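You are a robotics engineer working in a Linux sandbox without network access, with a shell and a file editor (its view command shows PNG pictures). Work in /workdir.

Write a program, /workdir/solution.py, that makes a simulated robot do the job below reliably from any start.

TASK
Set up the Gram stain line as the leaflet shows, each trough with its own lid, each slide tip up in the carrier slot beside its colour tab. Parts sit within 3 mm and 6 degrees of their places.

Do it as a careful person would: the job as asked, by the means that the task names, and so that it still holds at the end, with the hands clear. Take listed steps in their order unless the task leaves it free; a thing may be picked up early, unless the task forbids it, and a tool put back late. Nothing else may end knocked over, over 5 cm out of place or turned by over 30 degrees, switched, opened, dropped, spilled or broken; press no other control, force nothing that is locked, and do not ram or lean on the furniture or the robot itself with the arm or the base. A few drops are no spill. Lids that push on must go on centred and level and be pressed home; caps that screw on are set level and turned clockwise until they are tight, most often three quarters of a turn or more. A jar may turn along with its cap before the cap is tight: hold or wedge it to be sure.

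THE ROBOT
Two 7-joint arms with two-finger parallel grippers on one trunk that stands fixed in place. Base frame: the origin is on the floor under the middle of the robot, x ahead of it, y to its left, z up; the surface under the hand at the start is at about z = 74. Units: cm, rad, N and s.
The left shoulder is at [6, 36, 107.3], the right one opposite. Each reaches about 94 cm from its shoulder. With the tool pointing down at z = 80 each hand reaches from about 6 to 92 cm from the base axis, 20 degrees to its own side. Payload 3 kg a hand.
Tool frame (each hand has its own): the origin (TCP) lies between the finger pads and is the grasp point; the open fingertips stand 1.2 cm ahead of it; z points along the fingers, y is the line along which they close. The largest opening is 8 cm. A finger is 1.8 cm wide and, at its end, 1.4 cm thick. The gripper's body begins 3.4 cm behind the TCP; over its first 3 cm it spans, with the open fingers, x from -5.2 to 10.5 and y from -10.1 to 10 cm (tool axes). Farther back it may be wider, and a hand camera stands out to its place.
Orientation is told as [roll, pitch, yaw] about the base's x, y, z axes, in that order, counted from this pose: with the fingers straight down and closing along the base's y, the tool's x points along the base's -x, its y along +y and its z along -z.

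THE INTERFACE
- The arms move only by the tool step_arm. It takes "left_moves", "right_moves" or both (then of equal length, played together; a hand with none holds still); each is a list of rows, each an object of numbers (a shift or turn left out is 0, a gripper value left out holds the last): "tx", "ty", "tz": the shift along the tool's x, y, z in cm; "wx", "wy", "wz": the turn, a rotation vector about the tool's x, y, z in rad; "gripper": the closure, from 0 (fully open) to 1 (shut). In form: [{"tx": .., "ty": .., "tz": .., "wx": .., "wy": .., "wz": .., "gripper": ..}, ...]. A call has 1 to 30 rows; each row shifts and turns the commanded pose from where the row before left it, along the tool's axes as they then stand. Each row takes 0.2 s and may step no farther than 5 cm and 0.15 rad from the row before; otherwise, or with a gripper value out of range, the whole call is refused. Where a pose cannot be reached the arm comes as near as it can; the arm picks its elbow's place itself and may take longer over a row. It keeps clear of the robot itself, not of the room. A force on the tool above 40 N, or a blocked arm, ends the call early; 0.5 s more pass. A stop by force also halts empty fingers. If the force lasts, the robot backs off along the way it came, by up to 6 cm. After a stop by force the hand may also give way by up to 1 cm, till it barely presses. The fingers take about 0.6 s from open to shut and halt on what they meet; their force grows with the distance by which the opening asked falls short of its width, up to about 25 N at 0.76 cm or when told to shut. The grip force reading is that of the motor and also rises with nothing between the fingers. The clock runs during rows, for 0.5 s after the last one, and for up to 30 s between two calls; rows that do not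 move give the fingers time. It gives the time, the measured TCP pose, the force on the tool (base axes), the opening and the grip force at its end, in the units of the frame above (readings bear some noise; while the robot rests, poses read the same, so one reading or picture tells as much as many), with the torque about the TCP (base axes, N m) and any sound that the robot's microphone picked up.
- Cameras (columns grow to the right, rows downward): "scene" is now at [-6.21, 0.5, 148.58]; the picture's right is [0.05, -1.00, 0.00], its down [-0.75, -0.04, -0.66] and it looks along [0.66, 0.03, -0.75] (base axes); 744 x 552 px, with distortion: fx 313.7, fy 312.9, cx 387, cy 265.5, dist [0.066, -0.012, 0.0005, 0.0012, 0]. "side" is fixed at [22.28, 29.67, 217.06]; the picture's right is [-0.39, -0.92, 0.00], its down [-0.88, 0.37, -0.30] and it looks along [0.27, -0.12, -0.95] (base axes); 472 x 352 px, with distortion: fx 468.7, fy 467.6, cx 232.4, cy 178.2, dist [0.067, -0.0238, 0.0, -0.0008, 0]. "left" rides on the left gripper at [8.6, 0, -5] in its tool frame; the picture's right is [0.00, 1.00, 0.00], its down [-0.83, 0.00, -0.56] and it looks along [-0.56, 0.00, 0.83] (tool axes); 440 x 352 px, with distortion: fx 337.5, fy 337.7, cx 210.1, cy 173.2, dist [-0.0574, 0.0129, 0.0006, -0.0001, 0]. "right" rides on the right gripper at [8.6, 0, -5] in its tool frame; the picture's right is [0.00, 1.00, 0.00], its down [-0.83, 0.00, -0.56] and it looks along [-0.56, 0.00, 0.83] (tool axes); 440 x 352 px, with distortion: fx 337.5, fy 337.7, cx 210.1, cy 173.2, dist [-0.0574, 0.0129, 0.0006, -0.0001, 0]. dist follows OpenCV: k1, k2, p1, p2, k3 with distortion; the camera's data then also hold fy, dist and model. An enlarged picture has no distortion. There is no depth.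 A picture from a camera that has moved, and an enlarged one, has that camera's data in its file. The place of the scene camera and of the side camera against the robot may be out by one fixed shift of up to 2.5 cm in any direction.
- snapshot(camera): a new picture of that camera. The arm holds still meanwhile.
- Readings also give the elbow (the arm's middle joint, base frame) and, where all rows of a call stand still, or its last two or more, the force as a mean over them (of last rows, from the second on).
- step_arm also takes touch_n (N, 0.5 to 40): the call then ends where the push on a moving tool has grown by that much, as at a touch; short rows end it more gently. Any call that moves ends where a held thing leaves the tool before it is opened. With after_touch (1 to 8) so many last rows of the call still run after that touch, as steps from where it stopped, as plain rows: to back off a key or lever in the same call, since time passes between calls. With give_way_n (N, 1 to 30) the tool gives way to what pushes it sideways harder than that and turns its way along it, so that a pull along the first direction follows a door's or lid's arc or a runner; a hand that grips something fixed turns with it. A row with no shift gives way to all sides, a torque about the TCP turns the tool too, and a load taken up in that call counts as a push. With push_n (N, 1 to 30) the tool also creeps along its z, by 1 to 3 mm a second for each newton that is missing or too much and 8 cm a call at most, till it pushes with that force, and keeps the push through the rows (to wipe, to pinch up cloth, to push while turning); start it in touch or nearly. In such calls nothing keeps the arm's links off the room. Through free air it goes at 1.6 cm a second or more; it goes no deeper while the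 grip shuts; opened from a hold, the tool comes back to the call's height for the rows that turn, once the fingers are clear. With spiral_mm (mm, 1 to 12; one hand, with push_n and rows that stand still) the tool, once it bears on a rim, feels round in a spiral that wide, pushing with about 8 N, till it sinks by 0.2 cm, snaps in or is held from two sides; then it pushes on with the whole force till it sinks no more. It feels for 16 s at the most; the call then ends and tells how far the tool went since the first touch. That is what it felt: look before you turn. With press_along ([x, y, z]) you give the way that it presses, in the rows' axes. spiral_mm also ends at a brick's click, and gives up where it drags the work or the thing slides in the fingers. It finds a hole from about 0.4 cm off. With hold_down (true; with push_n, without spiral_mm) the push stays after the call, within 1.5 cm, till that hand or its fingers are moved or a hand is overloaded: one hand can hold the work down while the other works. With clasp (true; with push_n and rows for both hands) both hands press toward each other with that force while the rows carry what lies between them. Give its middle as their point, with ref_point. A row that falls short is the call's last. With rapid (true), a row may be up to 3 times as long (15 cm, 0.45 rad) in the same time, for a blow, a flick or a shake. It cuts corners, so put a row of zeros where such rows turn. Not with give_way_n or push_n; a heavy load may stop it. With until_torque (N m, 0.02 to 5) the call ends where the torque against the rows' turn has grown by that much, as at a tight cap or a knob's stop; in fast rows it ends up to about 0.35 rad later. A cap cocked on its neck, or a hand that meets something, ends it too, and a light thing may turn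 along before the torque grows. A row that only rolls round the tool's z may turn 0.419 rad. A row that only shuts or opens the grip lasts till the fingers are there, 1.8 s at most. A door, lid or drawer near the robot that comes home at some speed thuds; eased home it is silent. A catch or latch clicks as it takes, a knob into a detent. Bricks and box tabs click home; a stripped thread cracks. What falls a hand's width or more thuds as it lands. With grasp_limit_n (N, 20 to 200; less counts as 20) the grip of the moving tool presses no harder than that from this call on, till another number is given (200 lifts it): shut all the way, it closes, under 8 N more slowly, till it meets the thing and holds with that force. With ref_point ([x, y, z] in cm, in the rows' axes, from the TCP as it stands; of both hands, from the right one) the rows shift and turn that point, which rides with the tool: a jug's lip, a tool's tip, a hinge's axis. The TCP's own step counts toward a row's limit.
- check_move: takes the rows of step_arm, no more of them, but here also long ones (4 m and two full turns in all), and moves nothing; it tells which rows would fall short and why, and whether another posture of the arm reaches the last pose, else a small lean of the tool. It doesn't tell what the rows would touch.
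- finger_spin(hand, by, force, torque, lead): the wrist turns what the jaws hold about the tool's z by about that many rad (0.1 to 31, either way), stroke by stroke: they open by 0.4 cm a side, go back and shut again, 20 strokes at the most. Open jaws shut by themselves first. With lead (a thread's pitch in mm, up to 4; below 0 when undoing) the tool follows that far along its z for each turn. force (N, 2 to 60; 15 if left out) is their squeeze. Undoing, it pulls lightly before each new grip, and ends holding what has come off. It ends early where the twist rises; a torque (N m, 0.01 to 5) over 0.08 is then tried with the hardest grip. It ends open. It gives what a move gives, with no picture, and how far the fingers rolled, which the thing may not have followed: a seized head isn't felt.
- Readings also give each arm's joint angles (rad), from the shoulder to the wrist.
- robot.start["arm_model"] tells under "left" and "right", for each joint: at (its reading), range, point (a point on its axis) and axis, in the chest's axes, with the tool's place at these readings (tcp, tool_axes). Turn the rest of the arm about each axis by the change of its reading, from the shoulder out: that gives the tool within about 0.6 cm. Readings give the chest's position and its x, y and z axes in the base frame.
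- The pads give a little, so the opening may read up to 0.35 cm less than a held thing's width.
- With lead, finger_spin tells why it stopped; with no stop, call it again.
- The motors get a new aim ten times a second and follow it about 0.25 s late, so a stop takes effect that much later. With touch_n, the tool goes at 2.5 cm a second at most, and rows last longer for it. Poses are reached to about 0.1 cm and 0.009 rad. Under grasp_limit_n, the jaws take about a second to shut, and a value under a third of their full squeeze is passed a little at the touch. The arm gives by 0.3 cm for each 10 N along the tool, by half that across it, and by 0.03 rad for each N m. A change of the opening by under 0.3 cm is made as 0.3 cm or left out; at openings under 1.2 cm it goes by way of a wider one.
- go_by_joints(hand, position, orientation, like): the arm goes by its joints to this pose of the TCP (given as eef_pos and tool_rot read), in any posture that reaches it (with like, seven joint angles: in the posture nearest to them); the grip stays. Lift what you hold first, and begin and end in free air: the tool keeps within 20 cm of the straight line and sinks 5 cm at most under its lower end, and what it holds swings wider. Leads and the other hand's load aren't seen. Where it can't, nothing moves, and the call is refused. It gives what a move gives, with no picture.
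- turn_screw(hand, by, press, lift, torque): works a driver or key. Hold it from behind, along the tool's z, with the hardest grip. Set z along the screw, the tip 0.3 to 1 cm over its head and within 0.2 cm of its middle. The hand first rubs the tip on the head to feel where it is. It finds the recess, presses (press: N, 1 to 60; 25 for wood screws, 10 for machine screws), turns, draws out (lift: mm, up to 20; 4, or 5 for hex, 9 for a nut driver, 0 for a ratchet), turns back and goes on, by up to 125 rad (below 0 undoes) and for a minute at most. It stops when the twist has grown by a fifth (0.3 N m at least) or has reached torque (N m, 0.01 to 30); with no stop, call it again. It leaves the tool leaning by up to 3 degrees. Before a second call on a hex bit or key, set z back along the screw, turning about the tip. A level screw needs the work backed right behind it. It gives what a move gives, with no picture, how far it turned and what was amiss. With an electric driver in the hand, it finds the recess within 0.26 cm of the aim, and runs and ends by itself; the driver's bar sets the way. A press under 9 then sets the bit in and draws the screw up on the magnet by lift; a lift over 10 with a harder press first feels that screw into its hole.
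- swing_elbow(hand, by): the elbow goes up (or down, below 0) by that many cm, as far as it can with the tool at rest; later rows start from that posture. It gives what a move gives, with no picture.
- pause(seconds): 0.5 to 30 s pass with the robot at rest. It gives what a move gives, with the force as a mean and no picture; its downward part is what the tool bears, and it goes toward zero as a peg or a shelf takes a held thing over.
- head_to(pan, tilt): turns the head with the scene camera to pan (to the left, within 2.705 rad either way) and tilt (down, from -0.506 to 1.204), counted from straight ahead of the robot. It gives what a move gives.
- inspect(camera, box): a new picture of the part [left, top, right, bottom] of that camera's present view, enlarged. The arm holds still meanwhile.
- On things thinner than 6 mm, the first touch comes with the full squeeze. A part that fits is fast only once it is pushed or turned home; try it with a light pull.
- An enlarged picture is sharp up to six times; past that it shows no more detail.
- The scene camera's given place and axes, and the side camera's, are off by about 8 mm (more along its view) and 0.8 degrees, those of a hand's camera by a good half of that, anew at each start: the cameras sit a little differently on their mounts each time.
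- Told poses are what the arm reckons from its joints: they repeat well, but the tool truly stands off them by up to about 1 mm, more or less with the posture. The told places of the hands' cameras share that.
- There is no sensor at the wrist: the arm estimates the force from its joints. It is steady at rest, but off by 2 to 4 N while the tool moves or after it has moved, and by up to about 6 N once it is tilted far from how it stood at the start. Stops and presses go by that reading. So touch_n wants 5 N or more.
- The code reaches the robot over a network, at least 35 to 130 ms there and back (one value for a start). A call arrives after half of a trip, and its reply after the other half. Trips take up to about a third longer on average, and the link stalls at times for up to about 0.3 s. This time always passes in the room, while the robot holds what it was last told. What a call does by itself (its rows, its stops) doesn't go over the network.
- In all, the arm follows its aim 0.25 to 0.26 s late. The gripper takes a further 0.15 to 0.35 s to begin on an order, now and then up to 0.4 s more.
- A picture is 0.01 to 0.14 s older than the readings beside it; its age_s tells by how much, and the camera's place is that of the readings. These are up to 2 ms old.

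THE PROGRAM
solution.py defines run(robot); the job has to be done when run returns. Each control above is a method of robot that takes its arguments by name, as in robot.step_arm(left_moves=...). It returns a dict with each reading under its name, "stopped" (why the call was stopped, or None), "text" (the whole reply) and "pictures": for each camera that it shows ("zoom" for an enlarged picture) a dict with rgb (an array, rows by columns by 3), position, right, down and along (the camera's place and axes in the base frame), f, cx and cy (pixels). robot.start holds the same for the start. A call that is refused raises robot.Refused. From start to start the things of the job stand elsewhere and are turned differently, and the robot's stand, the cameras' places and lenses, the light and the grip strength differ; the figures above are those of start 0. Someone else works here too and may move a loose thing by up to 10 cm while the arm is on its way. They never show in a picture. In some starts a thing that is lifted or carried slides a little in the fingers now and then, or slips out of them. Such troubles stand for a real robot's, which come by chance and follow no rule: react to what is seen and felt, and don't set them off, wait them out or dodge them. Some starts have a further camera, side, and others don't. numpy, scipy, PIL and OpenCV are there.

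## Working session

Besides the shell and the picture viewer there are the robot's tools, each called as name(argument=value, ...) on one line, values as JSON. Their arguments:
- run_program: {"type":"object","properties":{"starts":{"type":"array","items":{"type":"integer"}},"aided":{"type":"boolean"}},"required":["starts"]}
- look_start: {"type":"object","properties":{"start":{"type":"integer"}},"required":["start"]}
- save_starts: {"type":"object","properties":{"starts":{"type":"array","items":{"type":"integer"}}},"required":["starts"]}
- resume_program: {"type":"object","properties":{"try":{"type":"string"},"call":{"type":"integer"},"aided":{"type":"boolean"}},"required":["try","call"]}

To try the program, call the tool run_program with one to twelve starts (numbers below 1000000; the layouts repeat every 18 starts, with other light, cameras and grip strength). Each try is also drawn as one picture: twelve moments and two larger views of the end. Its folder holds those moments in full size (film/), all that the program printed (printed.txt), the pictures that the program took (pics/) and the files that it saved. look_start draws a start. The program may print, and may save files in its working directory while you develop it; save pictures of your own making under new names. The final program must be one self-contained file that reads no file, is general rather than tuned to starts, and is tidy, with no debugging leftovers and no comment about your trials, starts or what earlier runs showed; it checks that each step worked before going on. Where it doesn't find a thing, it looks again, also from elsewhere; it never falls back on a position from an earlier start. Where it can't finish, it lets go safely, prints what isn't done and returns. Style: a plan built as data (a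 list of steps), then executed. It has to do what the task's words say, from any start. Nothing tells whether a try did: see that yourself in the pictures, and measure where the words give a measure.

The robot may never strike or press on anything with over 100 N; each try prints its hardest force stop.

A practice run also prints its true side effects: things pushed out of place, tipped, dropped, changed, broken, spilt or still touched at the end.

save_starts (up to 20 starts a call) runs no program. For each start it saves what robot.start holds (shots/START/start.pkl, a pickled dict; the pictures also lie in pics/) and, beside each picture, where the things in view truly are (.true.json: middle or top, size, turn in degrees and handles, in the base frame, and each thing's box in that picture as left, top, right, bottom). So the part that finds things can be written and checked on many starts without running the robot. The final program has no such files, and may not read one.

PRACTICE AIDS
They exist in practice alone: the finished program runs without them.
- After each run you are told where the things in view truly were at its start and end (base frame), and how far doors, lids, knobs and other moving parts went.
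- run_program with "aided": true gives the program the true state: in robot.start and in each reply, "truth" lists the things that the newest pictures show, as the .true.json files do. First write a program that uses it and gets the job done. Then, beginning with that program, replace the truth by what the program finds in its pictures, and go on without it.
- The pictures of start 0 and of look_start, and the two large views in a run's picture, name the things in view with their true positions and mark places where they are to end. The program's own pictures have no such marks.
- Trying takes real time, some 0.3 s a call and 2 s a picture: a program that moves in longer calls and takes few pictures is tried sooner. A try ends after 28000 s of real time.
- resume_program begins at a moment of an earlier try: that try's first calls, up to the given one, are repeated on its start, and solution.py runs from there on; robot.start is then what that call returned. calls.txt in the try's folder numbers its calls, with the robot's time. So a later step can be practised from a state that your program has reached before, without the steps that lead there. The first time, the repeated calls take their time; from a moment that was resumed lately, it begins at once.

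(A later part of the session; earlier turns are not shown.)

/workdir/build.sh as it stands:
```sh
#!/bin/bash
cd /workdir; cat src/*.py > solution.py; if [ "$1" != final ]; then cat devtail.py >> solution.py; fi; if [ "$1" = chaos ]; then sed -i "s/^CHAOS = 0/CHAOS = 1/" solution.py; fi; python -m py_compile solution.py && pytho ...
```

```bash
cd /workdir && grep -v "    settle\|    fit\|swing\|None (\| o 8.0" runs/029_start77/log.txt | cut -c1-180 | head -90
```

```text
460.7 IDENT black carrier 4 target [55.5  -0.5  75.68] (array([56.07, -0.25, 76.06]), 'tilt 78')  (60s)
460.7 find_again black carrier [54.41 -0.31 75.70|1.356 0.003 1.602] (60.9s)
460.7 detour black carrier  (0.0s)
460.7 detour black carrier  (0.7s)
498.1 free_spots black carrier 46 (0.8s)
498.1 choose black carrier ('left', np.float64(3.5798243547748894), '[50.88 17.81 77.90|0.000 -0.000 -1.568]', '[55.85 -1.45 77.86|0.000 -0.003 -1.540]') (7.7s)
532.3   #19 l 17  [55.79, -1.43, 85.85] [0.004, -0.002, -1.539] F [-0.7, -0.8, 0.0] o 4.41   
532.3     track black [-0.19 -0.02 0.03|0.005 -0.002 0.000] 0.86
536.9   #22 l 18 {'touch_n': 7.0} [55.92, -1.58, 77.99] [-0.004, -0.002, -1.539] F [-0.3, -2.7, -1.1] o 4.41   
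538.6   #23 l 1 {'grasp_limit_n': 200} [55.92, -1.58, 78.0] [-0.004, -0.002, -1.539] F [-0.3, -2.7, -1.1] o 3.55   
538.6 pick black carrier (True, '[54.47 -0.52 75.68|1.360 0.002 1.605]', '') (0.7s)
542.3   #25 l 13  [50.94, 17.92, 83.02] [-0.005, 0.002, -1.569] F [-2.6, -1.5, -1.9] o 3.55   
542.3     track black [0.00 -0.00 -0.01|0.001 -0.002 -0.000] 0.97
542.3 check_hold left ('[49.53 19.04 80.71|1.361 -0.002 1.576]', '') (0.2s)
545.1   #27 l 10 {'touch_n': 7.0} [50.91, 17.85, 78.86] [0.003, 0.002, -1.578] F [-0.3, -1.5, -0.6] o 3.55   
546.9   #28 l 5 {'touch_n': 7.0} [50.87, 17.84, 77.96] [0.003, 0.002, -1.576] F [-1.0, -2.3, 1.0] o 3.55 the force on the tool changed by  
548.4   #29 l 1  [50.87, 17.84, 77.96] [0.003, 0.002, -1.576] F [-1.0, -2.4, 0.4] o 4.33   
550.4   #30 l 7  [50.82, 17.9, 85.89] [0.003, 0.002, -1.576] F [-1.6, -1.0, -0.7] o 4.33   
550.4 release left black carrier ('[49.44 19.04 75.63|1.353 -0.002 1.568]', '') (0.0s)
572.9 IDENT black carrier 4 target [50.75 18.62 75.78] (array([50.95, 18.97, 75.69]), 'tilt 90')  (31s)
572.9 find_again black carrier [52.66 18.96 75.78|1.571 0.000 -1.577] (33.0s)
572.9 detour black carrier  (0.0s)
607.4 free_spots black carrier 48 (1.0s)
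607.4 choose black carrier ('left', np.float64(3.4), '[50.30 6.50 83.08|0.000 1.047 -2.615]', '[50.99 23.12 76.78|0.000 -0.524 -1.577]') (3.1s)
607.4 detour black carrier  (4.8s)
616.2   #49 l 20  [51.06, 27.26, 83.7] [-0.001, -0.525, -1.576] F [-1.4, -3.2, 0.5] o 4.21   
616.2     track black [0.08 0.01 -0.06|0.000 -0.000 0.001] 0.87
616.2     track black [0.92 0.04 -0.03|0.000 0.000 0.029] 0.86
621.4   #52 l 17 {'touch_n': 7.0} [50.97, 23.1, 76.62] [-0.001, -0.525, -1.576] F [-1.0, -0.8, -0.3] o 4.21   
622.5   #53 l 1 {'grasp_limit_n': 200} [50.96, 23.12, 76.6] [-0.001, -0.525, -1.576] F [-0.8, -0.8, -0.1] o 3.39   
622.5 pick black carrier (True, '[52.65 18.87 75.69|1.569 -0.000 -1.576]', '') (1.1s)
627.6   #55 l 21  [50.3, 6.62, 87.19] [0.002, 1.049, -2.618] F [0.9, -2.2, -1.6] o 3.39   
627.6     track black [-0.01 0.01 -0.00|-0.000 -0.000 -0.000] 0.80
627.6 check_hold left ('[51.91 5.50 82.98|-1.599 1.569 0.495]', '') (0.6s)
630.4   #57 l 8 {'touch_n': 7.0} [50.45, 6.65, 83.88] [0.003, 1.047, -2.607] F [-0.9, -2.2, -0.4] o 3.39   
632.2   #58 l 5 {'touch_n': 7.0} [50.45, 6.61, 83.06] [0.003, 1.047, -2.607] F [-0.6, -2.7, -0.3] o 3.39 the force on the tool changed by  
633.3   #59 l 1  [50.44, 6.61, 83.05] [0.003, 1.047, -2.607] F [-0.8, -2.5, -0.9] o 4.17   
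635.3   #60 l 7  [44.41, 3.16, 87.03] [0.003, 1.047, -2.607] F [2.0, -2.1, -1.2] o 4.17   
635.3 release left black carrier ('[52.08 5.60 78.87|-2.456 1.569 -0.354]', '') (0.0s)
635.3 detour black carrier  (0.0s)
652.2   #64 UNWIND [-0.672, -0.824, 0.18, 2.859, 0.147, 1.098, -0.618] None
652.2 free_spots black carrier 60 (0.6s)
652.2 choose black carrier ('left', np.float64(3.6), '[54.72 20.94 76.58|0.000 0.524 -0.521]', '[50.76 7.84 83.01|0.003 -1.049 -1.041]') (15.3s)
652.2 detour black carrier  (17.7s)
672.4   #67 l 18  [47.19, 13.79, 87.06] [-0.005, -1.047, -1.028] F [-0.3, -0.5, -0.5] o 4.37   
672.4     track black [-0.21 0.08 -0.02|0.000 0.000 0.002] 0.99
672.4     track black [-0.03 -0.19 -0.01|0.000 0.000 -0.004] 0.34
677.7   #70 l 18 {'touch_n': 7.0} [50.79, 7.71, 83.12] [-0.005, -1.049, -1.037] F [0.1, -1.7, -0.1] o 4.37   
679.4   #71 l 1 {'grasp_limit_n': 200} [50.77, 7.71, 83.12] [-0.003, -1.049, -1.038] F [-0.5, -2.1, 0.0] o 3.59   
679.4 pick black carrier (True, '[52.12 5.40 78.89|1.438 1.568 -2.744]', '') (1.3s)
684.2   #73 l 20  [54.72, 20.88, 80.53] [0.0, 0.517, -0.527] F [-1.6, -1.5, 0.1] o 3.59   
684.2     track black [-0.00 0.00 0.02|-0.000 -0.000 0.001] 0.79
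684.2 check_hold left ('[51.15 22.91 77.90|-0.001 0.007 2.616]', '') (0.7s)
687.2   #75 l 8 {'touch_n': 7.0} [54.75, 21.0, 77.31] [-0.005, 0.522, -0.52] F [-2.6, 0.6, -0.4] o 3.59   
689.0   #76 l 5 {'touch_n': 7.0} [54.79, 21.03, 76.52] [-0.003, 0.524, -0.52] F [-1.6, -1.6, 1.0] o 3.59 the force on the tool changed by  
690.5   #77 l 1  [54.79, 21.03, 76.52] [-0.003, 0.524, -0.52] F [-1.6, -1.6, 0.4] o 4.37   
692.5   #78 l 7  [58.26, 19.01, 83.42] [-0.003, 0.524, -0.52] F [-1.3, -1.8, -1.3] o 4.37   
692.5 release left black carrier ('[51.11 23.13 73.90|0.002 -0.001 2.624]', '') (0.0s)
706.9   #79 l 17  [31.96, 49.98, 104.08] [0.004, 0.0, 0.0] F [-1.2, -1.0, 1.0] o 7.96   
708.3 choose black carrier ('right', 3.6, '[69.25 -20.14 78.33|0.000 0.200 0.003]', '[47.64 25.11 77.46|0.002 0.199 2.624]') (11.2s)
714.9   #82 r 25  [46.42, 25.74, 85.33] [0.0, 0.195, 2.627] F [0.1, 1.4, -0.3] o 4.41   
716.1     track black [0.03 -0.10 -0.00|0.000 -0.000 0.001] 0.92
716.1     track black [-0.57 0.06 -0.01|-0.000 -0.000 0.001] 0.92
722.1   #86 r 16 {'touch_n': 7.0} [47.74, 25.08, 77.5] [-0.002, 0.203, 2.623] F [-0.5, 1.8, -1.4] o 4.41   
723.6   #87 r 1 {'grasp_limit_n': 200} [47.75, 25.08, 77.5] [-0.002, 0.203, 2.623] F [-0.5, 1.9, -1.5] o 3.55   
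723.6 pick black carrier (True, '[51.10 23.21 73.93|-0.003 -0.001 2.623]', '') (2.5s)
731.3   #89 r 30  [69.11, -20.23, 87.73] [-0.009, 0.204, 0.003] F [-0.8, -1.2, -0.8] o 3.55   
731.3     track black [-0.00 -0.00 -0.01|-0.000 -0.000 -0.000] 0.92
731.3 check_hold right ('[65.10 -20.18 84.13|-0.005 0.003 0.003]', '') (0.2s)
735.3   #91 r 15 {'touch_n': 7.0} [69.17, -20.19, 81.02] [0.003, 0.203, 0.005] F [0.2, 0.2, -0.8] o 3.55   
735.3     track black [-0.00 -0.00 -0.01|-0.000 -0.000 -0.000] 0.82
735.3 check_hold right ('[65.23 -20.09 77.43|0.004 0.001 0.003]', '') (0.7s)
740.5   #93 r 15 {'touch_n': 7.0} [69.2, -20.08, 78.39] [0.002, 0.203, 0.005] F [1.0, 2.0, 0.1] o 3.55 the force on the tool changed by  
741.4   #94 r 1  [69.2, -20.08, 78.38] [0.002, 0.203, 0.005] F [0.8, 2.0, -0.6] o 4.37   
743.4   #95 r 7  [70.7, -20.04, 86.17] [0.002, 0.203, 0.005] F [-0.8, 1.1, -1.4] o 4.37   
743.4 release right black carrier ('[65.25 -20.07 74.88|0.002 0.002 0.003]', '') (0.0s)
743.4     track black [0.02 -0.01 0.04|0.001 -0.000 -0.000] 0.95
743.4 inspect_seat black carrier (np.False_, '[64.64 -19.94 75.78|-0.017 0.190 -0.013]') (2.2s)
748.5   #98 r 11  [61.82, -15.59, 93.18] [0.003, -0.006, -0.952] F [-0.7, -1.9, 0.7] o 7.96   
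752.1   #101 r 14  [59.88, -21.85, 93.21] [-0.003, 0.0, 0.349] F [-1.5, -0.7, -0.4] o 7.96   
755.9   #104 r 15  [65.92, -25.4, 93.13] [0.007, 0.002, 1.749] F [-1.6, 2.1, -1.1] o 7.96   
759.5   #107 r 14  [70.49, -20.48, 93.18] [0.003, 0.004, 3.047] F [-0.3, 1.8, -2.2] o 7.96   
759.5 IDENT black carrier 4 target [ 64.96 -19.92  77.45] (array([ 65.18, -19.93,  76.51]), 'tilt 0')  (31s)
759.5 find_again black carrier [65.18 -19.93 74.81|-0.002 0.002 -0.012] (31.3s)
795.8   #109 r 28  [32.1, -50.27, 103.79] [0.003, -0.002, 0.004] F [0.0, -0.3, 0.4] o 7.96   
```

```bash
cd /workdir && ./build.sh final && rm -rf tmp/src_v6 && cp -r src tmp/src_v6 && md5sum solution.py && wc -l solution.py && awk 'length>120' solution.py | wc -l && grep -n "origin\b" solution.py && grep -n "open(\|pickle\|truth" solution.py
```

```text
94b486cd4056e2f5fade07582a74a887  solution.py
1630 solution.py
0
1298:    def transfers(self, part, origin, goals, grips):
1299:        """Yields the ways in which one hand can take a part from origin to one of the goals, the best first."""
1300:        queue, at_origin = [], {}
1302:            take = origin @ grip.tcp
1318:            if id(transfer.grip) not in at_origin:
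1319:                at_origin[id(transfer.grip)] = self.crowding(part, origin, transfer.grip)
1320:            cost += at_origin[id(transfer.grip)]
```

run_program(starts=[80,81,82,83,84,85,86,87,88,89,90,91])

```text
start 80: the program ran to its end; ended at 825 s after 501 calls; force stops 0; side effects: none; picture: runs/030_start80/film.png
truly, at the start (base frame, cm): purple stain trough middle [50.5, -41.2, 77.0], turned -45.0 degrees; purple trough lid middle [58.2, 39.2, 75.3], turned 50.0 degrees; brown stain trough middle [28.6, 28.8, 77.0], turned 32.0 degrees; brown trough lid middle [37.1, -41.1, 75.3], turned -5.0 degrees; white stain trough middle [47.4, -28.8, 77.0], turned -98.0 degrees; white trough lid middle [48.8, 27.9, 75.3], turned -105.0 degrees; red stain trough middle [30.6, 39.7, 77.0], turned -80.0 degrees; red trough lid middle [27.8, -28.9, 75.3], turned 124.0 degrees; drip pan middle [25.7, -1.2, 75.1], turned -51.0 degrees; slide carrier middle [27.1, -13.8, 75.7], turned 10.0 degrees; green-tipped slide middle [52.5, -3.8, 78.6], turned -90.0 degrees; pink-tipped slide middle [52.5, 13.0, 78.6], turned -90.0 degrees; blue-tipped slide middle [52.6, -15.0, 78.6], turned -90.0 degrees; yellow-tipped slide middle [52.3, 1.8, 78.6], turned -90.0 degrees; orange-tipped slide middle [52.5, 7.4, 78.6], turned -90.0 degrees; white-tipped slide middle [52.3, -9.4, 78.6], turned -90.0 degrees
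truly, at the end (base frame, cm): purple stain trough middle [40.2, 15.3, 77.5], turned -90.0 degrees; purple trough lid middle [40.2, 15.3, 81.1], turned 90.0 degrees; brown stain trough middle [40.2, 7.7, 77.5], turned 90.0 degrees; brown trough lid middle [40.1, 7.8, 81.1], turned -90.0 degrees; white stain trough middle [40.3, 0.1, 77.5], turned -90.0 degrees; white trough lid middle [40.3, 0.2, 81.1], turned -90.0 degrees; red stain trough middle [40.2, -7.5, 77.5], turned -90.0 degrees; red trough lid middle [40.1, -7.4, 81.1], turned 90.0 degrees; drip pan middle [40.2, -15.1, 75.6], turned -90.0 degrees; slide carrier middle [40.2, -15.1, 76.6], turned 89.0 degrees; green-tipped slide middle [36.5, -15.1, 79.1], turned -91.0 degrees; pink-tipped slide middle [38.0, -15.0, 79.1], turned -91.0 degrees; blue-tipped slide middle [39.4, -15.1, 79.1], turned -91.0 degrees; yellow-tipped slide middle [41.0, -15.1, 79.1], turned -91.0 degrees; orange-tipped slide middle [42.4, -15.1, 79.1], turned -90.0 degrees; white-tipped slide middle [43.9, -15.1, 79.1], turned -91.0 degrees
brown trough: the hand met something on its way down
teal drip pan: it is not seen in the hand
The stain line is set up.

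start 81: the program ran to its end; ended at 597 s after 321 calls; force stops 0; side effects: none; picture: runs/030_start81/film.png
truly, at the start (base frame, cm): purple stain trough middle [68.6, -29.0, 77.0], turned -65.0 degrees; purple trough lid middle [60.0, 49.5, 75.3], turned -80.0 degrees; brown stain trough middle [47.6, 34.9, 77.0], turned -91.0 degrees; brown trough lid middle [51.3, -25.6, 75.3], turned 50.0 degrees; white stain trough middle [71.1, -16.3, 77.0], turned -20.0 degrees; white trough lid middle [75.2, 34.6, 75.3], turned -84.0 degrees; red stain trough middle [47.0, 46.1, 77.0], turned -30.0 degrees; red trough lid middle [50.8, -15.9, 75.3], turned 95.0 degrees; drip pan middle [46.0, 22.5, 75.1], turned -121.0 degrees; slide carrier middle [48.2, -0.3, 75.7], turned -17.0 degrees; green-tipped slide middle [72.5, 6.2, 78.6], turned -90.0 degrees; pink-tipped slide middle [72.5, 23.0, 78.6], turned -90.0 degrees; blue-tipped slide middle [72.5, -5.0, 78.6], turned -90.0 degrees; yellow-tipped slide middle [72.2, 11.8, 78.6], turned -90.0 degrees; orange-tipped slide middle [72.5, 17.4, 78.6], turned -90.0 degrees; white-tipped slide middle [72.3, 0.6, 78.6], turned -90.0 degrees
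truly, at the end (base frame, cm): purple stain trough middle [60.1, 25.3, 77.5], turned -90.0 degrees; purple trough lid middle [60.1, 25.3, 81.1], turned -90.0 degrees; brown stain trough middle [60.1, 17.7, 77.5], turned -90.0 degrees; brown trough lid middle [60.1, 17.8, 81.1], turned 90.0 degrees; white stain trough middle [60.1, 10.2, 77.5], turned -90.0 degrees; white trough lid middle [60.1, 10.1, 81.1], turned -90.0 degrees; red stain trough middle [60.2, 2.5, 77.5], turned -90.0 degrees; red trough lid middle [60.3, 2.5, 81.1], turned 90.0 degrees; drip pan middle [60.2, -5.1, 75.6], turned -90.0 degrees; slide carrier middle [60.2, -5.1, 76.6], turned -90.0 degrees; green-tipped slide middle [56.5, -5.2, 79.1], turned -90.0 degrees; pink-tipped slide middle [57.9, -5.1, 79.1], turned -89.0 degrees; blue-tipped slide middle [59.5, -5.1, 79.1], turned -90.0 degrees; yellow-tipped slide middle [60.9, -5.1, 79.1], turned -89.0 degrees; orange-tipped slide middle [62.4, -5.2, 79.1], turned -90.0 degrees; white-tipped slide middle [63.9, -5.2, 79.1], turned -89.0 degrees
The stain line is set up.

start 82: the program ran to its end; ended at 644 s after 337 calls; force stops 0; side effects: none; picture: runs/030_start82/film.png
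truly, at the start (base frame, cm): purple stain trough middle [61.0, -47.0, 77.0], turned -117.0 degrees; purple trough lid middle [67.9, 34.7, 75.3], turned 155.0 degrees; brown stain trough middle [50.5, 22.9, 77.0], turned -89.0 degrees; brown trough lid middle [49.4, -45.1, 75.3], turned 167.0 degrees; white stain trough middle [70.7, -33.3, 77.0], turned 12.0 degrees; white trough lid middle [78.2, 16.6, 75.3], turned -94.0 degrees; red stain trough middle [54.1, 41.2, 77.0], turned -138.0 degrees; red trough lid middle [49.7, -28.8, 75.3], turned 47.0 degrees; drip pan middle [47.5, 4.0, 75.1], turned -18.0 degrees; slide carrier middle [47.7, -15.2, 75.7], turned -177.0 degrees; green-tipped slide middle [72.6, -8.8, 78.6], turned -90.0 degrees; pink-tipped slide middle [72.5, 8.0, 78.6], turned -90.0 degrees; blue-tipped slide middle [72.6, -20.0, 78.6], turned -90.0 degrees; yellow-tipped slide middle [72.3, -3.2, 78.6], turned -90.0 degrees; orange-tipped slide middle [72.5, 2.4, 78.6], turned -90.0 degrees; white-tipped slide middle [72.3, -14.4, 78.6], turned -90.0 degrees
truly, at the end (base frame, cm): purple stain trough middle [60.2, 10.3, 77.5], turned -90.0 degrees; purple trough lid middle [60.2, 10.3, 81.1], turned -90.0 degrees; brown stain trough middle [60.2, 2.7, 77.5], turned -90.0 degrees; brown trough lid middle [60.2, 2.7, 81.1], turned 90.0 degrees; white stain trough middle [60.1, -4.8, 77.5], turned -90.0 degrees; white trough lid middle [60.1, -4.9, 81.1], turned -90.0 degrees; red stain trough middle [60.2, -12.5, 77.5], turned -90.0 degrees; red trough lid middle [60.2, -12.5, 81.1], turned -90.0 degrees; drip pan middle [60.2, -20.0, 75.6], turned -90.0 degrees; slide carrier middle [60.1, -20.1, 76.6], turned 90.0 degrees; green-tipped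 slide middle [56.5, -20.1, 79.1], turned -90.0 degrees; pink-tipped slide middle [57.8, -20.0, 79.1], turned -90.0 degrees; blue-tipped slide middle [59.4, -20.1, 79.1], turned -90.0 degrees; yellow-tipped slide middle [60.9, -20.1, 79.1], turned -90.0 degrees; orange-tipped slide middle [62.4, -20.0, 79.1], turned -90.0 degrees; white-tipped slide middle [63.9, -20.1, 79.1], turned -89.0 degrees
red lid: it slipped out of the right hand
The stain line is set up.

start 83: the program ran to its end; ended at 668 s after 337 calls; force stops 0; side effects: none; picture: runs/030_start83/film.png
truly, at the start (base frame, cm): purple stain trough middle [70.9, -35.1, 77.0], turned 98.0 degrees; purple trough lid middle [79.9, 32.5, 75.3], turned -50.0 degrees; brown stain trough middle [52.0, 26.5, 77.0], turned -89.0 degrees; brown trough lid middle [54.0, -36.2, 75.3], turned -55.0 degrees; white stain trough middle [69.5, -25.5, 77.0], turned 121.0 degrees; white trough lid middle [65.7, 27.3, 75.3], turned -109.0 degrees; red stain trough middle [52.2, 37.2, 77.0], turned 45.0 degrees; red trough lid middle [48.3, -24.0, 75.3], turned -106.0 degrees; drip pan middle [46.0, 15.8, 75.1], turned 163.0 degrees; slide carrier middle [45.9, -4.4, 75.7], turned 163.0 degrees; green-tipped slide middle [72.5, -3.8, 78.6], turned -90.0 degrees; pink-tipped slide middle [72.5, 13.0, 78.6], turned -90.0 degrees; blue-tipped slide middle [72.6, -15.0, 78.6], turned -90.0 degrees; yellow-tipped slide middle [72.3, 1.8, 78.6], turned -90.0 degrees; orange-tipped slide middle [72.5, 7.4, 78.6], turned -90.0 degrees; white-tipped slide middle [72.3, -9.4, 78.6], turned -90.0 degrees
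truly, at the end (base frame, cm): purple stain trough middle [60.1, 15.3, 77.5], turned 90.0 degrees; purple trough lid middle [60.2, 15.3, 81.1], turned -90.0 degrees; brown stain trough middle [60.2, 7.7, 77.5], turned -90.0 degrees; brown trough lid middle [60.2, 7.8, 81.1], turned -90.0 degrees; white stain trough middle [60.2, 0.2, 77.5], turned 90.0 degrees; white trough lid middle [60.2, 0.1, 81.1], turned -90.0 degrees; red stain trough middle [60.1, -7.5, 77.5], turned 90.0 degrees; red trough lid middle [60.1, -7.5, 81.1], turned -90.0 degrees; drip pan middle [60.2, -15.0, 75.6], turned 90.0 degrees; slide carrier middle [60.1, -15.1, 76.6], turned 91.0 degrees; green-tipped slide middle [56.4, -15.1, 79.1], turned -89.0 degrees; pink-tipped slide middle [57.9, -15.1, 79.1], turned -89.0 degrees; blue-tipped slide middle [59.4, -15.1, 79.1], turned -90.0 degrees; yellow-tipped slide middle [60.9, -15.0, 79.1], turned -89.0 degrees; orange-tipped slide middle [62.4, -15.0, 79.1], turned -89.0 degrees; white-tipped slide middle [63.8, -15.1, 79.1], turned -89.0 degrees
black carrier: it slipped out of the right hand
The stain line is set up.

start 84: the program ran to its end; ended at 619 s after 324 calls; force stops 0; side effects: none; picture: runs/030_start84/film.png
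truly, at the start (base frame, cm): purple stain trough middle [68.6, -50.7, 77.0], turned 3.0 degrees; purple trough lid middle [78.1, 32.2, 75.3], turned 60.0 degrees; brown stain trough middle [49.7, 19.4, 77.0], turned 98.0 degrees; brown trough lid middle [51.5, -52.2, 75.3], turned -140.0 degrees; white stain trough middle [65.6, -34.7, 77.0], turned 38.0 degrees; white trough lid middle [69.3, 17.9, 75.3], turned 60.0 degrees; red stain trough middle [52.3, 36.6, 77.0], turned 158.0 degrees; red trough lid middle [52.2, -33.1, 75.3], turned 81.0 degrees; drip pan middle [47.8, 1.1, 75.1], turned 165.0 degrees; slide carrier middle [44.2, -13.5, 75.7], turned 0.0 degrees; green-tipped slide middle [72.6, -8.8, 78.6], turned -90.0 degrees; pink-tipped slide middle [72.5, 8.0, 78.6], turned -90.0 degrees; blue-tipped slide middle [72.6, -20.0, 78.6], turned -90.0 degrees; yellow-tipped slide middle [72.3, -3.2, 78.6], turned -90.0 degrees; orange-tipped slide middle [72.5, 2.4, 78.6], turned -90.0 degrees; white-tipped slide middle [72.3, -14.4, 78.6], turned -90.0 degrees
truly, at the end (base frame, cm): purple stain trough middle [60.2, 10.4, 77.5], turned -90.0 degrees; purple trough lid middle [60.2, 10.4, 81.1], turned 90.0 degrees; brown stain trough middle [60.2, 2.8, 77.5], turned 90.0 degrees; brown trough lid middle [60.2, 2.8, 81.1], turned -90.0 degrees; white stain trough middle [60.3, -4.9, 77.5], turned -90.0 degrees; white trough lid middle [60.3, -4.9, 81.1], turned 90.0 degrees; red stain trough middle [60.2, -12.5, 77.5], turned -90.0 degrees; red trough lid middle [60.1, -12.5, 81.1], turned 90.0 degrees; drip pan middle [60.3, -20.1, 75.6], turned -90.0 degrees; slide carrier middle [60.2, -20.1, 76.6], turned -90.0 degrees; green-tipped slide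 middle [56.5, -20.2, 79.1], turned -89.0 degrees; pink-tipped slide middle [57.9, -20.2, 79.1], turned -91.0 degrees; blue-tipped slide middle [59.5, -20.2, 79.1], turned -90.0 degrees; yellow-tipped slide middle [60.9, -20.1, 79.1], turned -90.0 degrees; orange-tipped slide middle [62.4, -20.2, 79.1], turned -90.0 degrees; white-tipped slide middle [63.9, -20.1, 79.1], turned -90.0 degrees
The stain line is set up.

start 85: the program ran to its end; ended at 652 s after 347 calls; force stops 0; side effects: none; picture: runs/030_start85/film.png
truly, at the start (base frame, cm): purple stain trough middle [77.4, -46.1, 77.0], turned 130.0 degrees; purple trough lid middle [77.0, 30.7, 75.3], turned -158.0 degrees; brown stain trough middle [53.2, 23.5, 77.0], turned 114.0 degrees; brown trough lid middle [63.5, -39.0, 75.3], turned -172.0 degrees; white stain trough middle [76.2, -31.6, 77.0], turned -30.0 degrees; white trough lid middle [76.2, 19.1, 75.3], turned 73.0 degrees; red stain trough middle [56.2, 40.2, 77.0], turned -106.0 degrees; red trough lid middle [50.8, -28.5, 75.3], turned -131.0 degrees; drip pan middle [50.6, 10.5, 75.1], turned 82.0 degrees; slide carrier middle [50.9, -5.1, 75.7], turned 159.0 degrees; green-tipped slide middle [77.6, -8.8, 78.6], turned -90.0 degrees; pink-tipped slide middle [77.5, 8.0, 78.6], turned -90.0 degrees; blue-tipped slide middle [77.6, -20.0, 78.6], turned -90.0 degrees; yellow-tipped slide middle [77.3, -3.2, 78.6], turned -90.0 degrees; orange-tipped slide middle [77.5, 2.4, 78.6], turned -90.0 degrees; white-tipped slide middle [77.3, -14.4, 78.6], turned -90.0 degrees
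truly, at the end (base frame, cm): purple stain trough middle [65.2, 10.3, 77.5], turned 90.0 degrees; purple trough lid middle [65.1, 10.3, 81.1], turned -90.0 degrees; brown stain trough middle [65.3, 2.7, 77.5], turned 90.0 degrees; brown trough lid middle [65.3, 2.7, 81.1], turned 90.0 degrees; white stain trough middle [65.3, -4.9, 77.5], turned -90.0 degrees; white trough lid middle [65.3, -4.9, 81.1], turned 90.0 degrees; red stain trough middle [65.2, -12.5, 77.5], turned -90.0 degrees; red trough lid middle [65.2, -12.5, 81.1], turned -90.0 degrees; drip pan middle [65.2, -20.1, 75.6], turned 90.0 degrees; slide carrier middle [65.1, -20.1, 76.6], turned 89.0 degrees; green-tipped slide middle [61.5, -20.0, 79.1], turned -91.0 degrees; pink-tipped slide middle [63.0, -20.1, 79.1], turned -91.0 degrees; blue-tipped slide middle [64.5, -20.1, 79.1], turned -91.0 degrees; yellow-tipped slide middle [65.9, -20.1, 79.1], turned -91.0 degrees; orange-tipped slide middle [67.4, -20.1, 79.1], turned -91.0 degrees; white-tipped slide middle [68.8, -20.1, 79.1], turned -91.0 degrees
red lid: the fingers did not close on it
The stain line is set up.

start 86: the program ran to its end; ended at 605 s after 312 calls; force stops 0; side effects: none; picture: runs/030_start86/film.png
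truly, at the start (base frame, cm): purple stain trough middle [67.7, -34.9, 77.0], turned -55.0 degrees; purple trough lid middle [72.7, 51.6, 75.3], turned 76.0 degrees; brown stain trough middle [51.0, 35.3, 77.0], turned -101.0 degrees; brown trough lid middle [52.0, -29.0, 75.3], turned -79.0 degrees; white stain trough middle [66.6, -17.2, 77.0], turned -80.0 degrees; white trough lid middle [66.5, 36.4, 75.3], turned 73.0 degrees; red stain trough middle [53.5, 50.6, 77.0], turned -96.0 degrees; red trough lid middle [45.6, -16.3, 75.3], turned 169.0 degrees; drip pan middle [45.9, 23.1, 75.1], turned -174.0 degrees; slide carrier middle [45.9, 2.4, 75.7], turned -60.0 degrees; green-tipped slide middle [72.5, 6.2, 78.6], turned -90.0 degrees; pink-tipped slide middle [72.5, 23.0, 78.6], turned -90.0 degrees; blue-tipped slide middle [72.5, -5.0, 78.6], turned -90.0 degrees; yellow-tipped slide middle [72.3, 11.8, 78.6], turned -90.0 degrees; orange-tipped slide middle [72.5, 17.4, 78.6], turned -90.0 degrees; white-tipped slide middle [72.3, 0.6, 78.6], turned -90.0 degrees
truly, at the end (base frame, cm): purple stain trough middle [60.2, 25.3, 77.5], turned -90.0 degrees; purple trough lid middle [60.2, 25.3, 81.1], turned 90.0 degrees; brown stain trough middle [60.2, 17.7, 77.5], turned -90.0 degrees; brown trough lid middle [60.2, 17.7, 81.1], turned -89.0 degrees; white stain trough middle [60.3, 10.1, 77.5], turned -90.0 degrees; white trough lid middle [60.3, 10.1, 81.1], turned 90.0 degrees; red stain trough middle [60.2, 2.5, 77.5], turned -90.0 degrees; red trough lid middle [60.2, 2.6, 81.1], turned 90.0 degrees; drip pan middle [60.2, -5.0, 75.6], turned 90.0 degrees; slide carrier middle [60.2, -5.1, 76.6], turned -89.0 degrees; green-tipped slide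 middle [56.5, -5.1, 79.1], turned -89.0 degrees; pink-tipped slide middle [57.9, -5.1, 79.1], turned -89.0 degrees; blue-tipped slide middle [59.4, -5.1, 79.1], turned -89.0 degrees; yellow-tipped slide middle [60.9, -5.2, 79.1], turned -90.0 degrees; orange-tipped slide middle [62.4, -5.1, 79.1], turned -89.0 degrees; white-tipped slide middle [63.9, -5.0, 79.1], turned -90.0 degrees
The stain line is set up.

start 87: the program ran to its end; ended at 630 s after 339 calls; force stops 0; side effects: none; picture: runs/030_start87/film.png
truly, at the start (base frame, cm): purple stain trough middle [59.4, -36.3, 77.0], turned -103.0 degrees; purple trough lid middle [52.9, 47.0, 75.3], turned -38.0 degrees; brown stain trough middle [42.5, 36.1, 77.0], turned -79.0 degrees; brown trough lid middle [43.9, -42.0, 75.3], turned -122.0 degrees; white stain trough middle [56.7, -26.6, 77.0], turned -67.0 degrees; white trough lid middle [57.6, 34.1, 75.3], turned -117.0 degrees; red stain trough middle [39.8, 48.2, 77.0], turned -32.0 degrees; red trough lid middle [40.0, -24.6, 75.3], turned 18.0 degrees; drip pan middle [36.3, 16.2, 75.1], turned -21.0 degrees; slide carrier middle [38.0, -9.0, 75.7], turned 24.0 degrees; green-tipped slide middle [62.5, 1.2, 78.6], turned -90.0 degrees; pink-tipped slide middle [62.5, 18.0, 78.6], turned -90.0 degrees; blue-tipped slide middle [62.6, -10.0, 78.6], turned -90.0 degrees; yellow-tipped slide middle [62.2, 6.8, 78.6], turned -90.0 degrees; orange-tipped slide middle [62.5, 12.4, 78.6], turned -90.0 degrees; white-tipped slide middle [62.3, -4.4, 78.6], turned -90.0 degrees
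truly, at the end (base frame, cm): purple stain trough middle [50.2, 20.4, 77.5], turned -90.0 degrees; purple trough lid middle [50.1, 20.4, 81.1], turned -90.0 degrees; brown stain trough middle [50.2, 12.7, 77.5], turned -90.0 degrees; brown trough lid middle [50.2, 12.8, 81.1], turned -90.0 degrees; white stain trough middle [50.2, 5.1, 77.5], turned -90.0 degrees; white trough lid middle [50.2, 5.0, 81.1], turned -90.0 degrees; red stain trough middle [50.2, -2.5, 77.5], turned -90.0 degrees; red trough lid middle [50.2, -2.5, 81.1], turned -90.0 degrees; drip pan middle [50.2, -10.1, 75.6], turned -90.0 degrees; slide carrier middle [50.1, -10.1, 76.6], turned 90.0 degrees; green-tipped slide middle [46.4, -10.1, 79.1], turned -91.0 degrees; pink-tipped slide middle [47.8, -10.1, 79.1], turned -90.0 degrees; blue-tipped slide middle [49.4, -10.0, 79.1], turned -90.0 degrees; yellow-tipped slide middle [50.8, -10.0, 79.1], turned -90.0 degrees; orange-tipped slide middle [52.4, -10.1, 79.1], turned -90.0 degrees; white-tipped slide middle [53.9, -10.1, 79.1], turned -90.0 degrees
red trough: the fingers did not close on it
The stain line is set up.

start 88: the program ran to its end; ended at 707 s after 364 calls; force stops 0; side effects: none; picture: runs/030_start88/film.png
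truly, at the start (base frame, cm): purple stain trough middle [65.2, -50.8, 77.0], turned 109.0 degrees; purple trough lid middle [62.8, 36.1, 75.3], turned -34.0 degrees; brown stain trough middle [42.4, 20.5, 77.0], turned 156.0 degrees; brown trough lid middle [44.9, -51.5, 75.3], turned -67.0 degrees; white stain trough middle [59.0, -37.6, 77.0], turned 166.0 degrees; white trough lid middle [60.4, 21.6, 75.3], turned 90.0 degrees; red stain trough middle [44.7, 36.1, 77.0], turned 67.0 degrees; red trough lid middle [45.1, -33.7, 75.3], turned -96.0 degrees; drip pan middle [40.7, 5.9, 75.1], turned 10.0 degrees; slide carrier middle [42.7, -17.0, 75.7], turned 1.0 degrees; green-tipped slide middle [67.5, -8.8, 78.6], turned -90.0 degrees; pink-tipped slide middle [67.5, 8.0, 78.6], turned -90.0 degrees; blue-tipped slide middle [67.5, -20.0, 78.6], turned -90.0 degrees; yellow-tipped slide middle [67.3, -3.2, 78.6], turned -90.0 degrees; orange-tipped slide middle [67.5, 2.4, 78.6], turned -90.0 degrees; white-tipped slide middle [67.3, -14.4, 78.6], turned -90.0 degrees
truly, at the end (base frame, cm): purple stain trough middle [55.2, 10.3, 77.5], turned 90.0 degrees; purple trough lid middle [55.2, 10.2, 81.1], turned 90.0 degrees; brown stain trough middle [55.2, 2.7, 77.5], turned 90.0 degrees; brown trough lid middle [55.2, 2.6, 81.1], turned -90.0 degrees; white stain trough middle [55.2, -4.9, 77.5], turned 90.0 degrees; white trough lid middle [55.2, -4.9, 81.1], turned 90.0 degrees; red stain trough middle [55.2, -12.5, 77.5], turned 90.0 degrees; red trough lid middle [55.2, -12.5, 81.1], turned -90.0 degrees; drip pan middle [55.2, -20.1, 75.6], turned 91.0 degrees; slide carrier middle [55.1, -20.1, 76.6], turned -90.0 degrees; green-tipped slide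 middle [51.3, -20.1, 79.1], turned -90.0 degrees; pink-tipped slide middle [52.9, -20.1, 79.1], turned -89.0 degrees; blue-tipped slide middle [54.3, -20.2, 79.1], turned -90.0 degrees; yellow-tipped slide middle [55.9, -20.1, 79.1], turned -90.0 degrees; orange-tipped slide middle [57.4, -20.1, 79.1], turned -90.0 degrees; white-tipped slide middle [58.9, -20.1, 79.1], turned -90.0 degrees
white trough: it has moved from where it was
red trough: it slipped out of the left hand
The stain line is set up.

start 89: the program ran to its end; ended at 715 s after 389 calls; force stops 0; side effects: none; picture: runs/030_start89/film.png
truly, at the start (base frame, cm): purple stain trough middle [59.6, -43.1, 77.0], turned -170.0 degrees; purple trough lid middle [72.3, 43.6, 75.3], turned 118.0 degrees; brown stain trough middle [49.8, 30.3, 77.0], turned -122.0 degrees; brown trough lid middle [48.4, -34.1, 75.3], turned -107.0 degrees; white stain trough middle [66.2, -25.1, 77.0], turned -120.0 degrees; white trough lid middle [74.8, 31.4, 75.3], turned -94.0 degrees; red stain trough middle [54.1, 45.7, 77.0], turned 144.0 degrees; red trough lid middle [48.8, -21.1, 75.3], turned -76.0 degrees; drip pan middle [45.9, 16.6, 75.1], turned -75.0 degrees; slide carrier middle [45.1, -3.7, 75.7], turned -11.0 degrees; green-tipped slide middle [72.5, 1.2, 78.6], turned -90.0 degrees; pink-tipped slide middle [72.5, 18.0, 78.6], turned -90.0 degrees; blue-tipped slide middle [72.5, -10.0, 78.6], turned -90.0 degrees; yellow-tipped slide middle [72.3, 6.8, 78.6], turned -90.0 degrees; orange-tipped slide middle [72.5, 12.4, 78.6], turned -90.0 degrees; white-tipped slide middle [72.3, -4.4, 78.6], turned -90.0 degrees
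truly, at the end (base frame, cm): purple stain trough middle [60.1, 20.2, 77.5], turned 90.0 degrees; purple trough lid middle [60.1, 20.3, 81.1], turned 90.0 degrees; brown stain trough middle [60.2, 12.7, 77.5], turned -90.0 degrees; brown trough lid middle [60.1, 12.6, 81.1], turned -90.0 degrees; white stain trough middle [60.2, 5.1, 77.5], turned -90.0 degrees; white trough lid middle [60.2, 5.1, 81.1], turned -90.0 degrees; red stain trough middle [60.2, -2.5, 77.5], turned 90.0 degrees; red trough lid middle [60.2, -2.5, 81.1], turned -90.0 degrees; drip pan middle [60.2, -10.1, 75.6], turned -90.0 degrees; slide carrier middle [60.1, -10.2, 76.6], turned -91.0 degrees; green-tipped slide middle [56.5, -10.1, 79.1], turned -91.0 degrees; pink-tipped slide middle [57.8, -10.2, 79.1], turned -90.0 degrees; blue-tipped slide middle [59.5, -10.2, 79.1], turned -91.0 degrees; yellow-tipped slide middle [60.9, -10.2, 79.1], turned -91.0 degrees; orange-tipped slide middle [62.4, -10.2, 79.1], turned -91.0 degrees; white-tipped slide middle [63.9, -10.3, 79.1], turned -91.0 degrees
purple lid: it slipped out of the left hand
purple lid: the fingers did not close on it
brown lid: it slipped out of the right hand
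The stain line is set up.

start 90: the program ran to its end; ended at 705 s after 355 calls; force stops 0; side effects: none; picture: runs/030_start90/film.png
truly, at the start (base frame, cm): purple stain trough middle [70.1, -30.6, 77.0], turned 160.0 degrees; purple trough lid middle [74.0, 47.6, 75.3], turned -179.0 degrees; brown stain trough middle [47.3, 33.7, 77.0], turned -166.0 degrees; brown trough lid middle [52.3, -38.5, 75.3], turned 76.0 degrees; white stain trough middle [72.2, -17.1, 77.0], turned -51.0 degrees; white trough lid middle [59.9, 39.0, 75.3], turned 178.0 degrees; red stain trough middle [54.3, 52.5, 77.0], turned 35.0 degrees; red trough lid middle [50.8, -17.0, 75.3], turned 80.0 degrees; drip pan middle [45.9, 21.6, 75.1], turned -75.0 degrees; slide carrier middle [45.6, 10.3, 75.7], turned -177.0 degrees; green-tipped slide middle [72.5, 6.2, 78.6], turned -90.0 degrees; pink-tipped slide middle [72.5, 23.0, 78.6], turned -90.0 degrees; blue-tipped slide middle [72.5, -5.0, 78.6], turned -90.0 degrees; yellow-tipped slide middle [72.3, 11.8, 78.6], turned -90.0 degrees; orange-tipped slide middle [72.5, 17.4, 78.6], turned -90.0 degrees; white-tipped slide middle [72.3, 0.6, 78.6], turned -90.0 degrees
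truly, at the end (base frame, cm): purple stain trough middle [60.1, 25.2, 77.5], turned 90.0 degrees; purple trough lid middle [60.1, 25.3, 81.1], turned -90.0 degrees; brown stain trough middle [60.2, 17.7, 77.5], turned -90.0 degrees; brown trough lid middle [60.1, 17.8, 81.1], turned 90.0 degrees; white stain trough middle [60.2, 10.1, 77.5], turned -90.0 degrees; white trough lid middle [60.2, 10.1, 81.1], turned -90.0 degrees; red stain trough middle [60.2, 2.5, 77.5], turned 90.0 degrees; red trough lid middle [60.2, 2.6, 81.1], turned 90.0 degrees; drip pan middle [60.2, -5.1, 75.6], turned -90.0 degrees; slide carrier middle [60.2, -5.1, 76.6], turned 91.0 degrees; green-tipped slide middle [56.5, -5.2, 79.1], turned -89.0 degrees; pink-tipped slide middle [57.9, -5.1, 79.1], turned -87.0 degrees; blue-tipped slide middle [59.4, -5.0, 79.1], turned -88.0 degrees; yellow-tipped slide middle [60.9, -5.0, 79.1], turned -88.0 degrees; orange-tipped slide middle [62.4, -5.0, 79.1], turned -89.0 degrees; white-tipped slide middle [63.8, -5.0, 79.1], turned -89.0 degrees
red lid: the fingers did not close on it
The stain line is set up.

start 91: the program ran to its end; ended at 687 s after 345 calls; force stops 0; side effects: none; picture: runs/030_start91/film.png
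truly, at the start (base frame, cm): purple stain trough middle [61.9, -39.5, 77.0], turned 87.0 degrees; purple trough lid middle [70.8, 36.0, 75.3], turned -86.0 degrees; brown stain trough middle [54.0, 20.4, 77.0], turned -74.0 degrees; brown trough lid middle [58.9, -55.7, 75.3], turned -89.0 degrees; white stain trough middle [76.2, -34.1, 77.0], turned -142.0 degrees; white trough lid middle [76.1, 21.7, 75.3], turned 66.0 degrees; red stain trough middle [52.1, 32.8, 77.0], turned -88.0 degrees; red trough lid middle [52.7, -31.7, 75.3], turned 92.0 degrees; drip pan middle [52.4, 2.0, 75.1], turned 165.0 degrees; slide carrier middle [51.1, -15.9, 75.7], turned 16.0 degrees; green-tipped slide middle [77.6, -8.8, 78.6], turned -90.0 degrees; pink-tipped slide middle [77.5, 8.0, 78.6], turned -90.0 degrees; blue-tipped slide middle [77.6, -20.0, 78.6], turned -90.0 degrees; yellow-tipped slide middle [77.3, -3.2, 78.6], turned -90.0 degrees; orange-tipped slide middle [77.5, 2.4, 78.6], turned -90.0 degrees; white-tipped slide middle [77.3, -14.4, 78.6], turned -90.0 degrees
truly, at the end (base frame, cm): purple stain trough middle [65.2, 10.3, 77.5], turned 90.0 degrees; purple trough lid middle [65.2, 10.3, 81.1], turned -90.0 degrees; brown stain trough middle [65.2, 2.8, 77.5], turned -90.0 degrees; brown trough lid middle [65.3, 2.8, 81.1], turned -90.0 degrees; white stain trough middle [65.2, -4.8, 77.5], turned 90.0 degrees; white trough lid middle [65.3, -4.8, 81.1], turned 90.0 degrees; red stain trough middle [65.2, -12.5, 77.5], turned -90.0 degrees; red trough lid middle [65.2, -12.5, 81.1], turned 90.0 degrees; drip pan middle [65.2, -20.1, 75.6], turned -90.0 degrees; slide carrier middle [65.2, -20.1, 76.6], turned -90.0 degrees; green-tipped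 slide middle [61.5, -20.1, 79.1], turned -90.0 degrees; pink-tipped slide middle [63.0, -20.1, 79.1], turned -91.0 degrees; blue-tipped slide middle [64.5, -20.1, 79.1], turned -90.0 degrees; yellow-tipped slide middle [65.9, -20.2, 79.1], turned -90.0 degrees; orange-tipped slide middle [67.5, -20.2, 79.1], turned -92.0 degrees; white-tipped slide middle [69.0, -20.1, 79.1], turned -90.0 degrees
brown trough: the fingers did not close on it
The stain line is set up.
```

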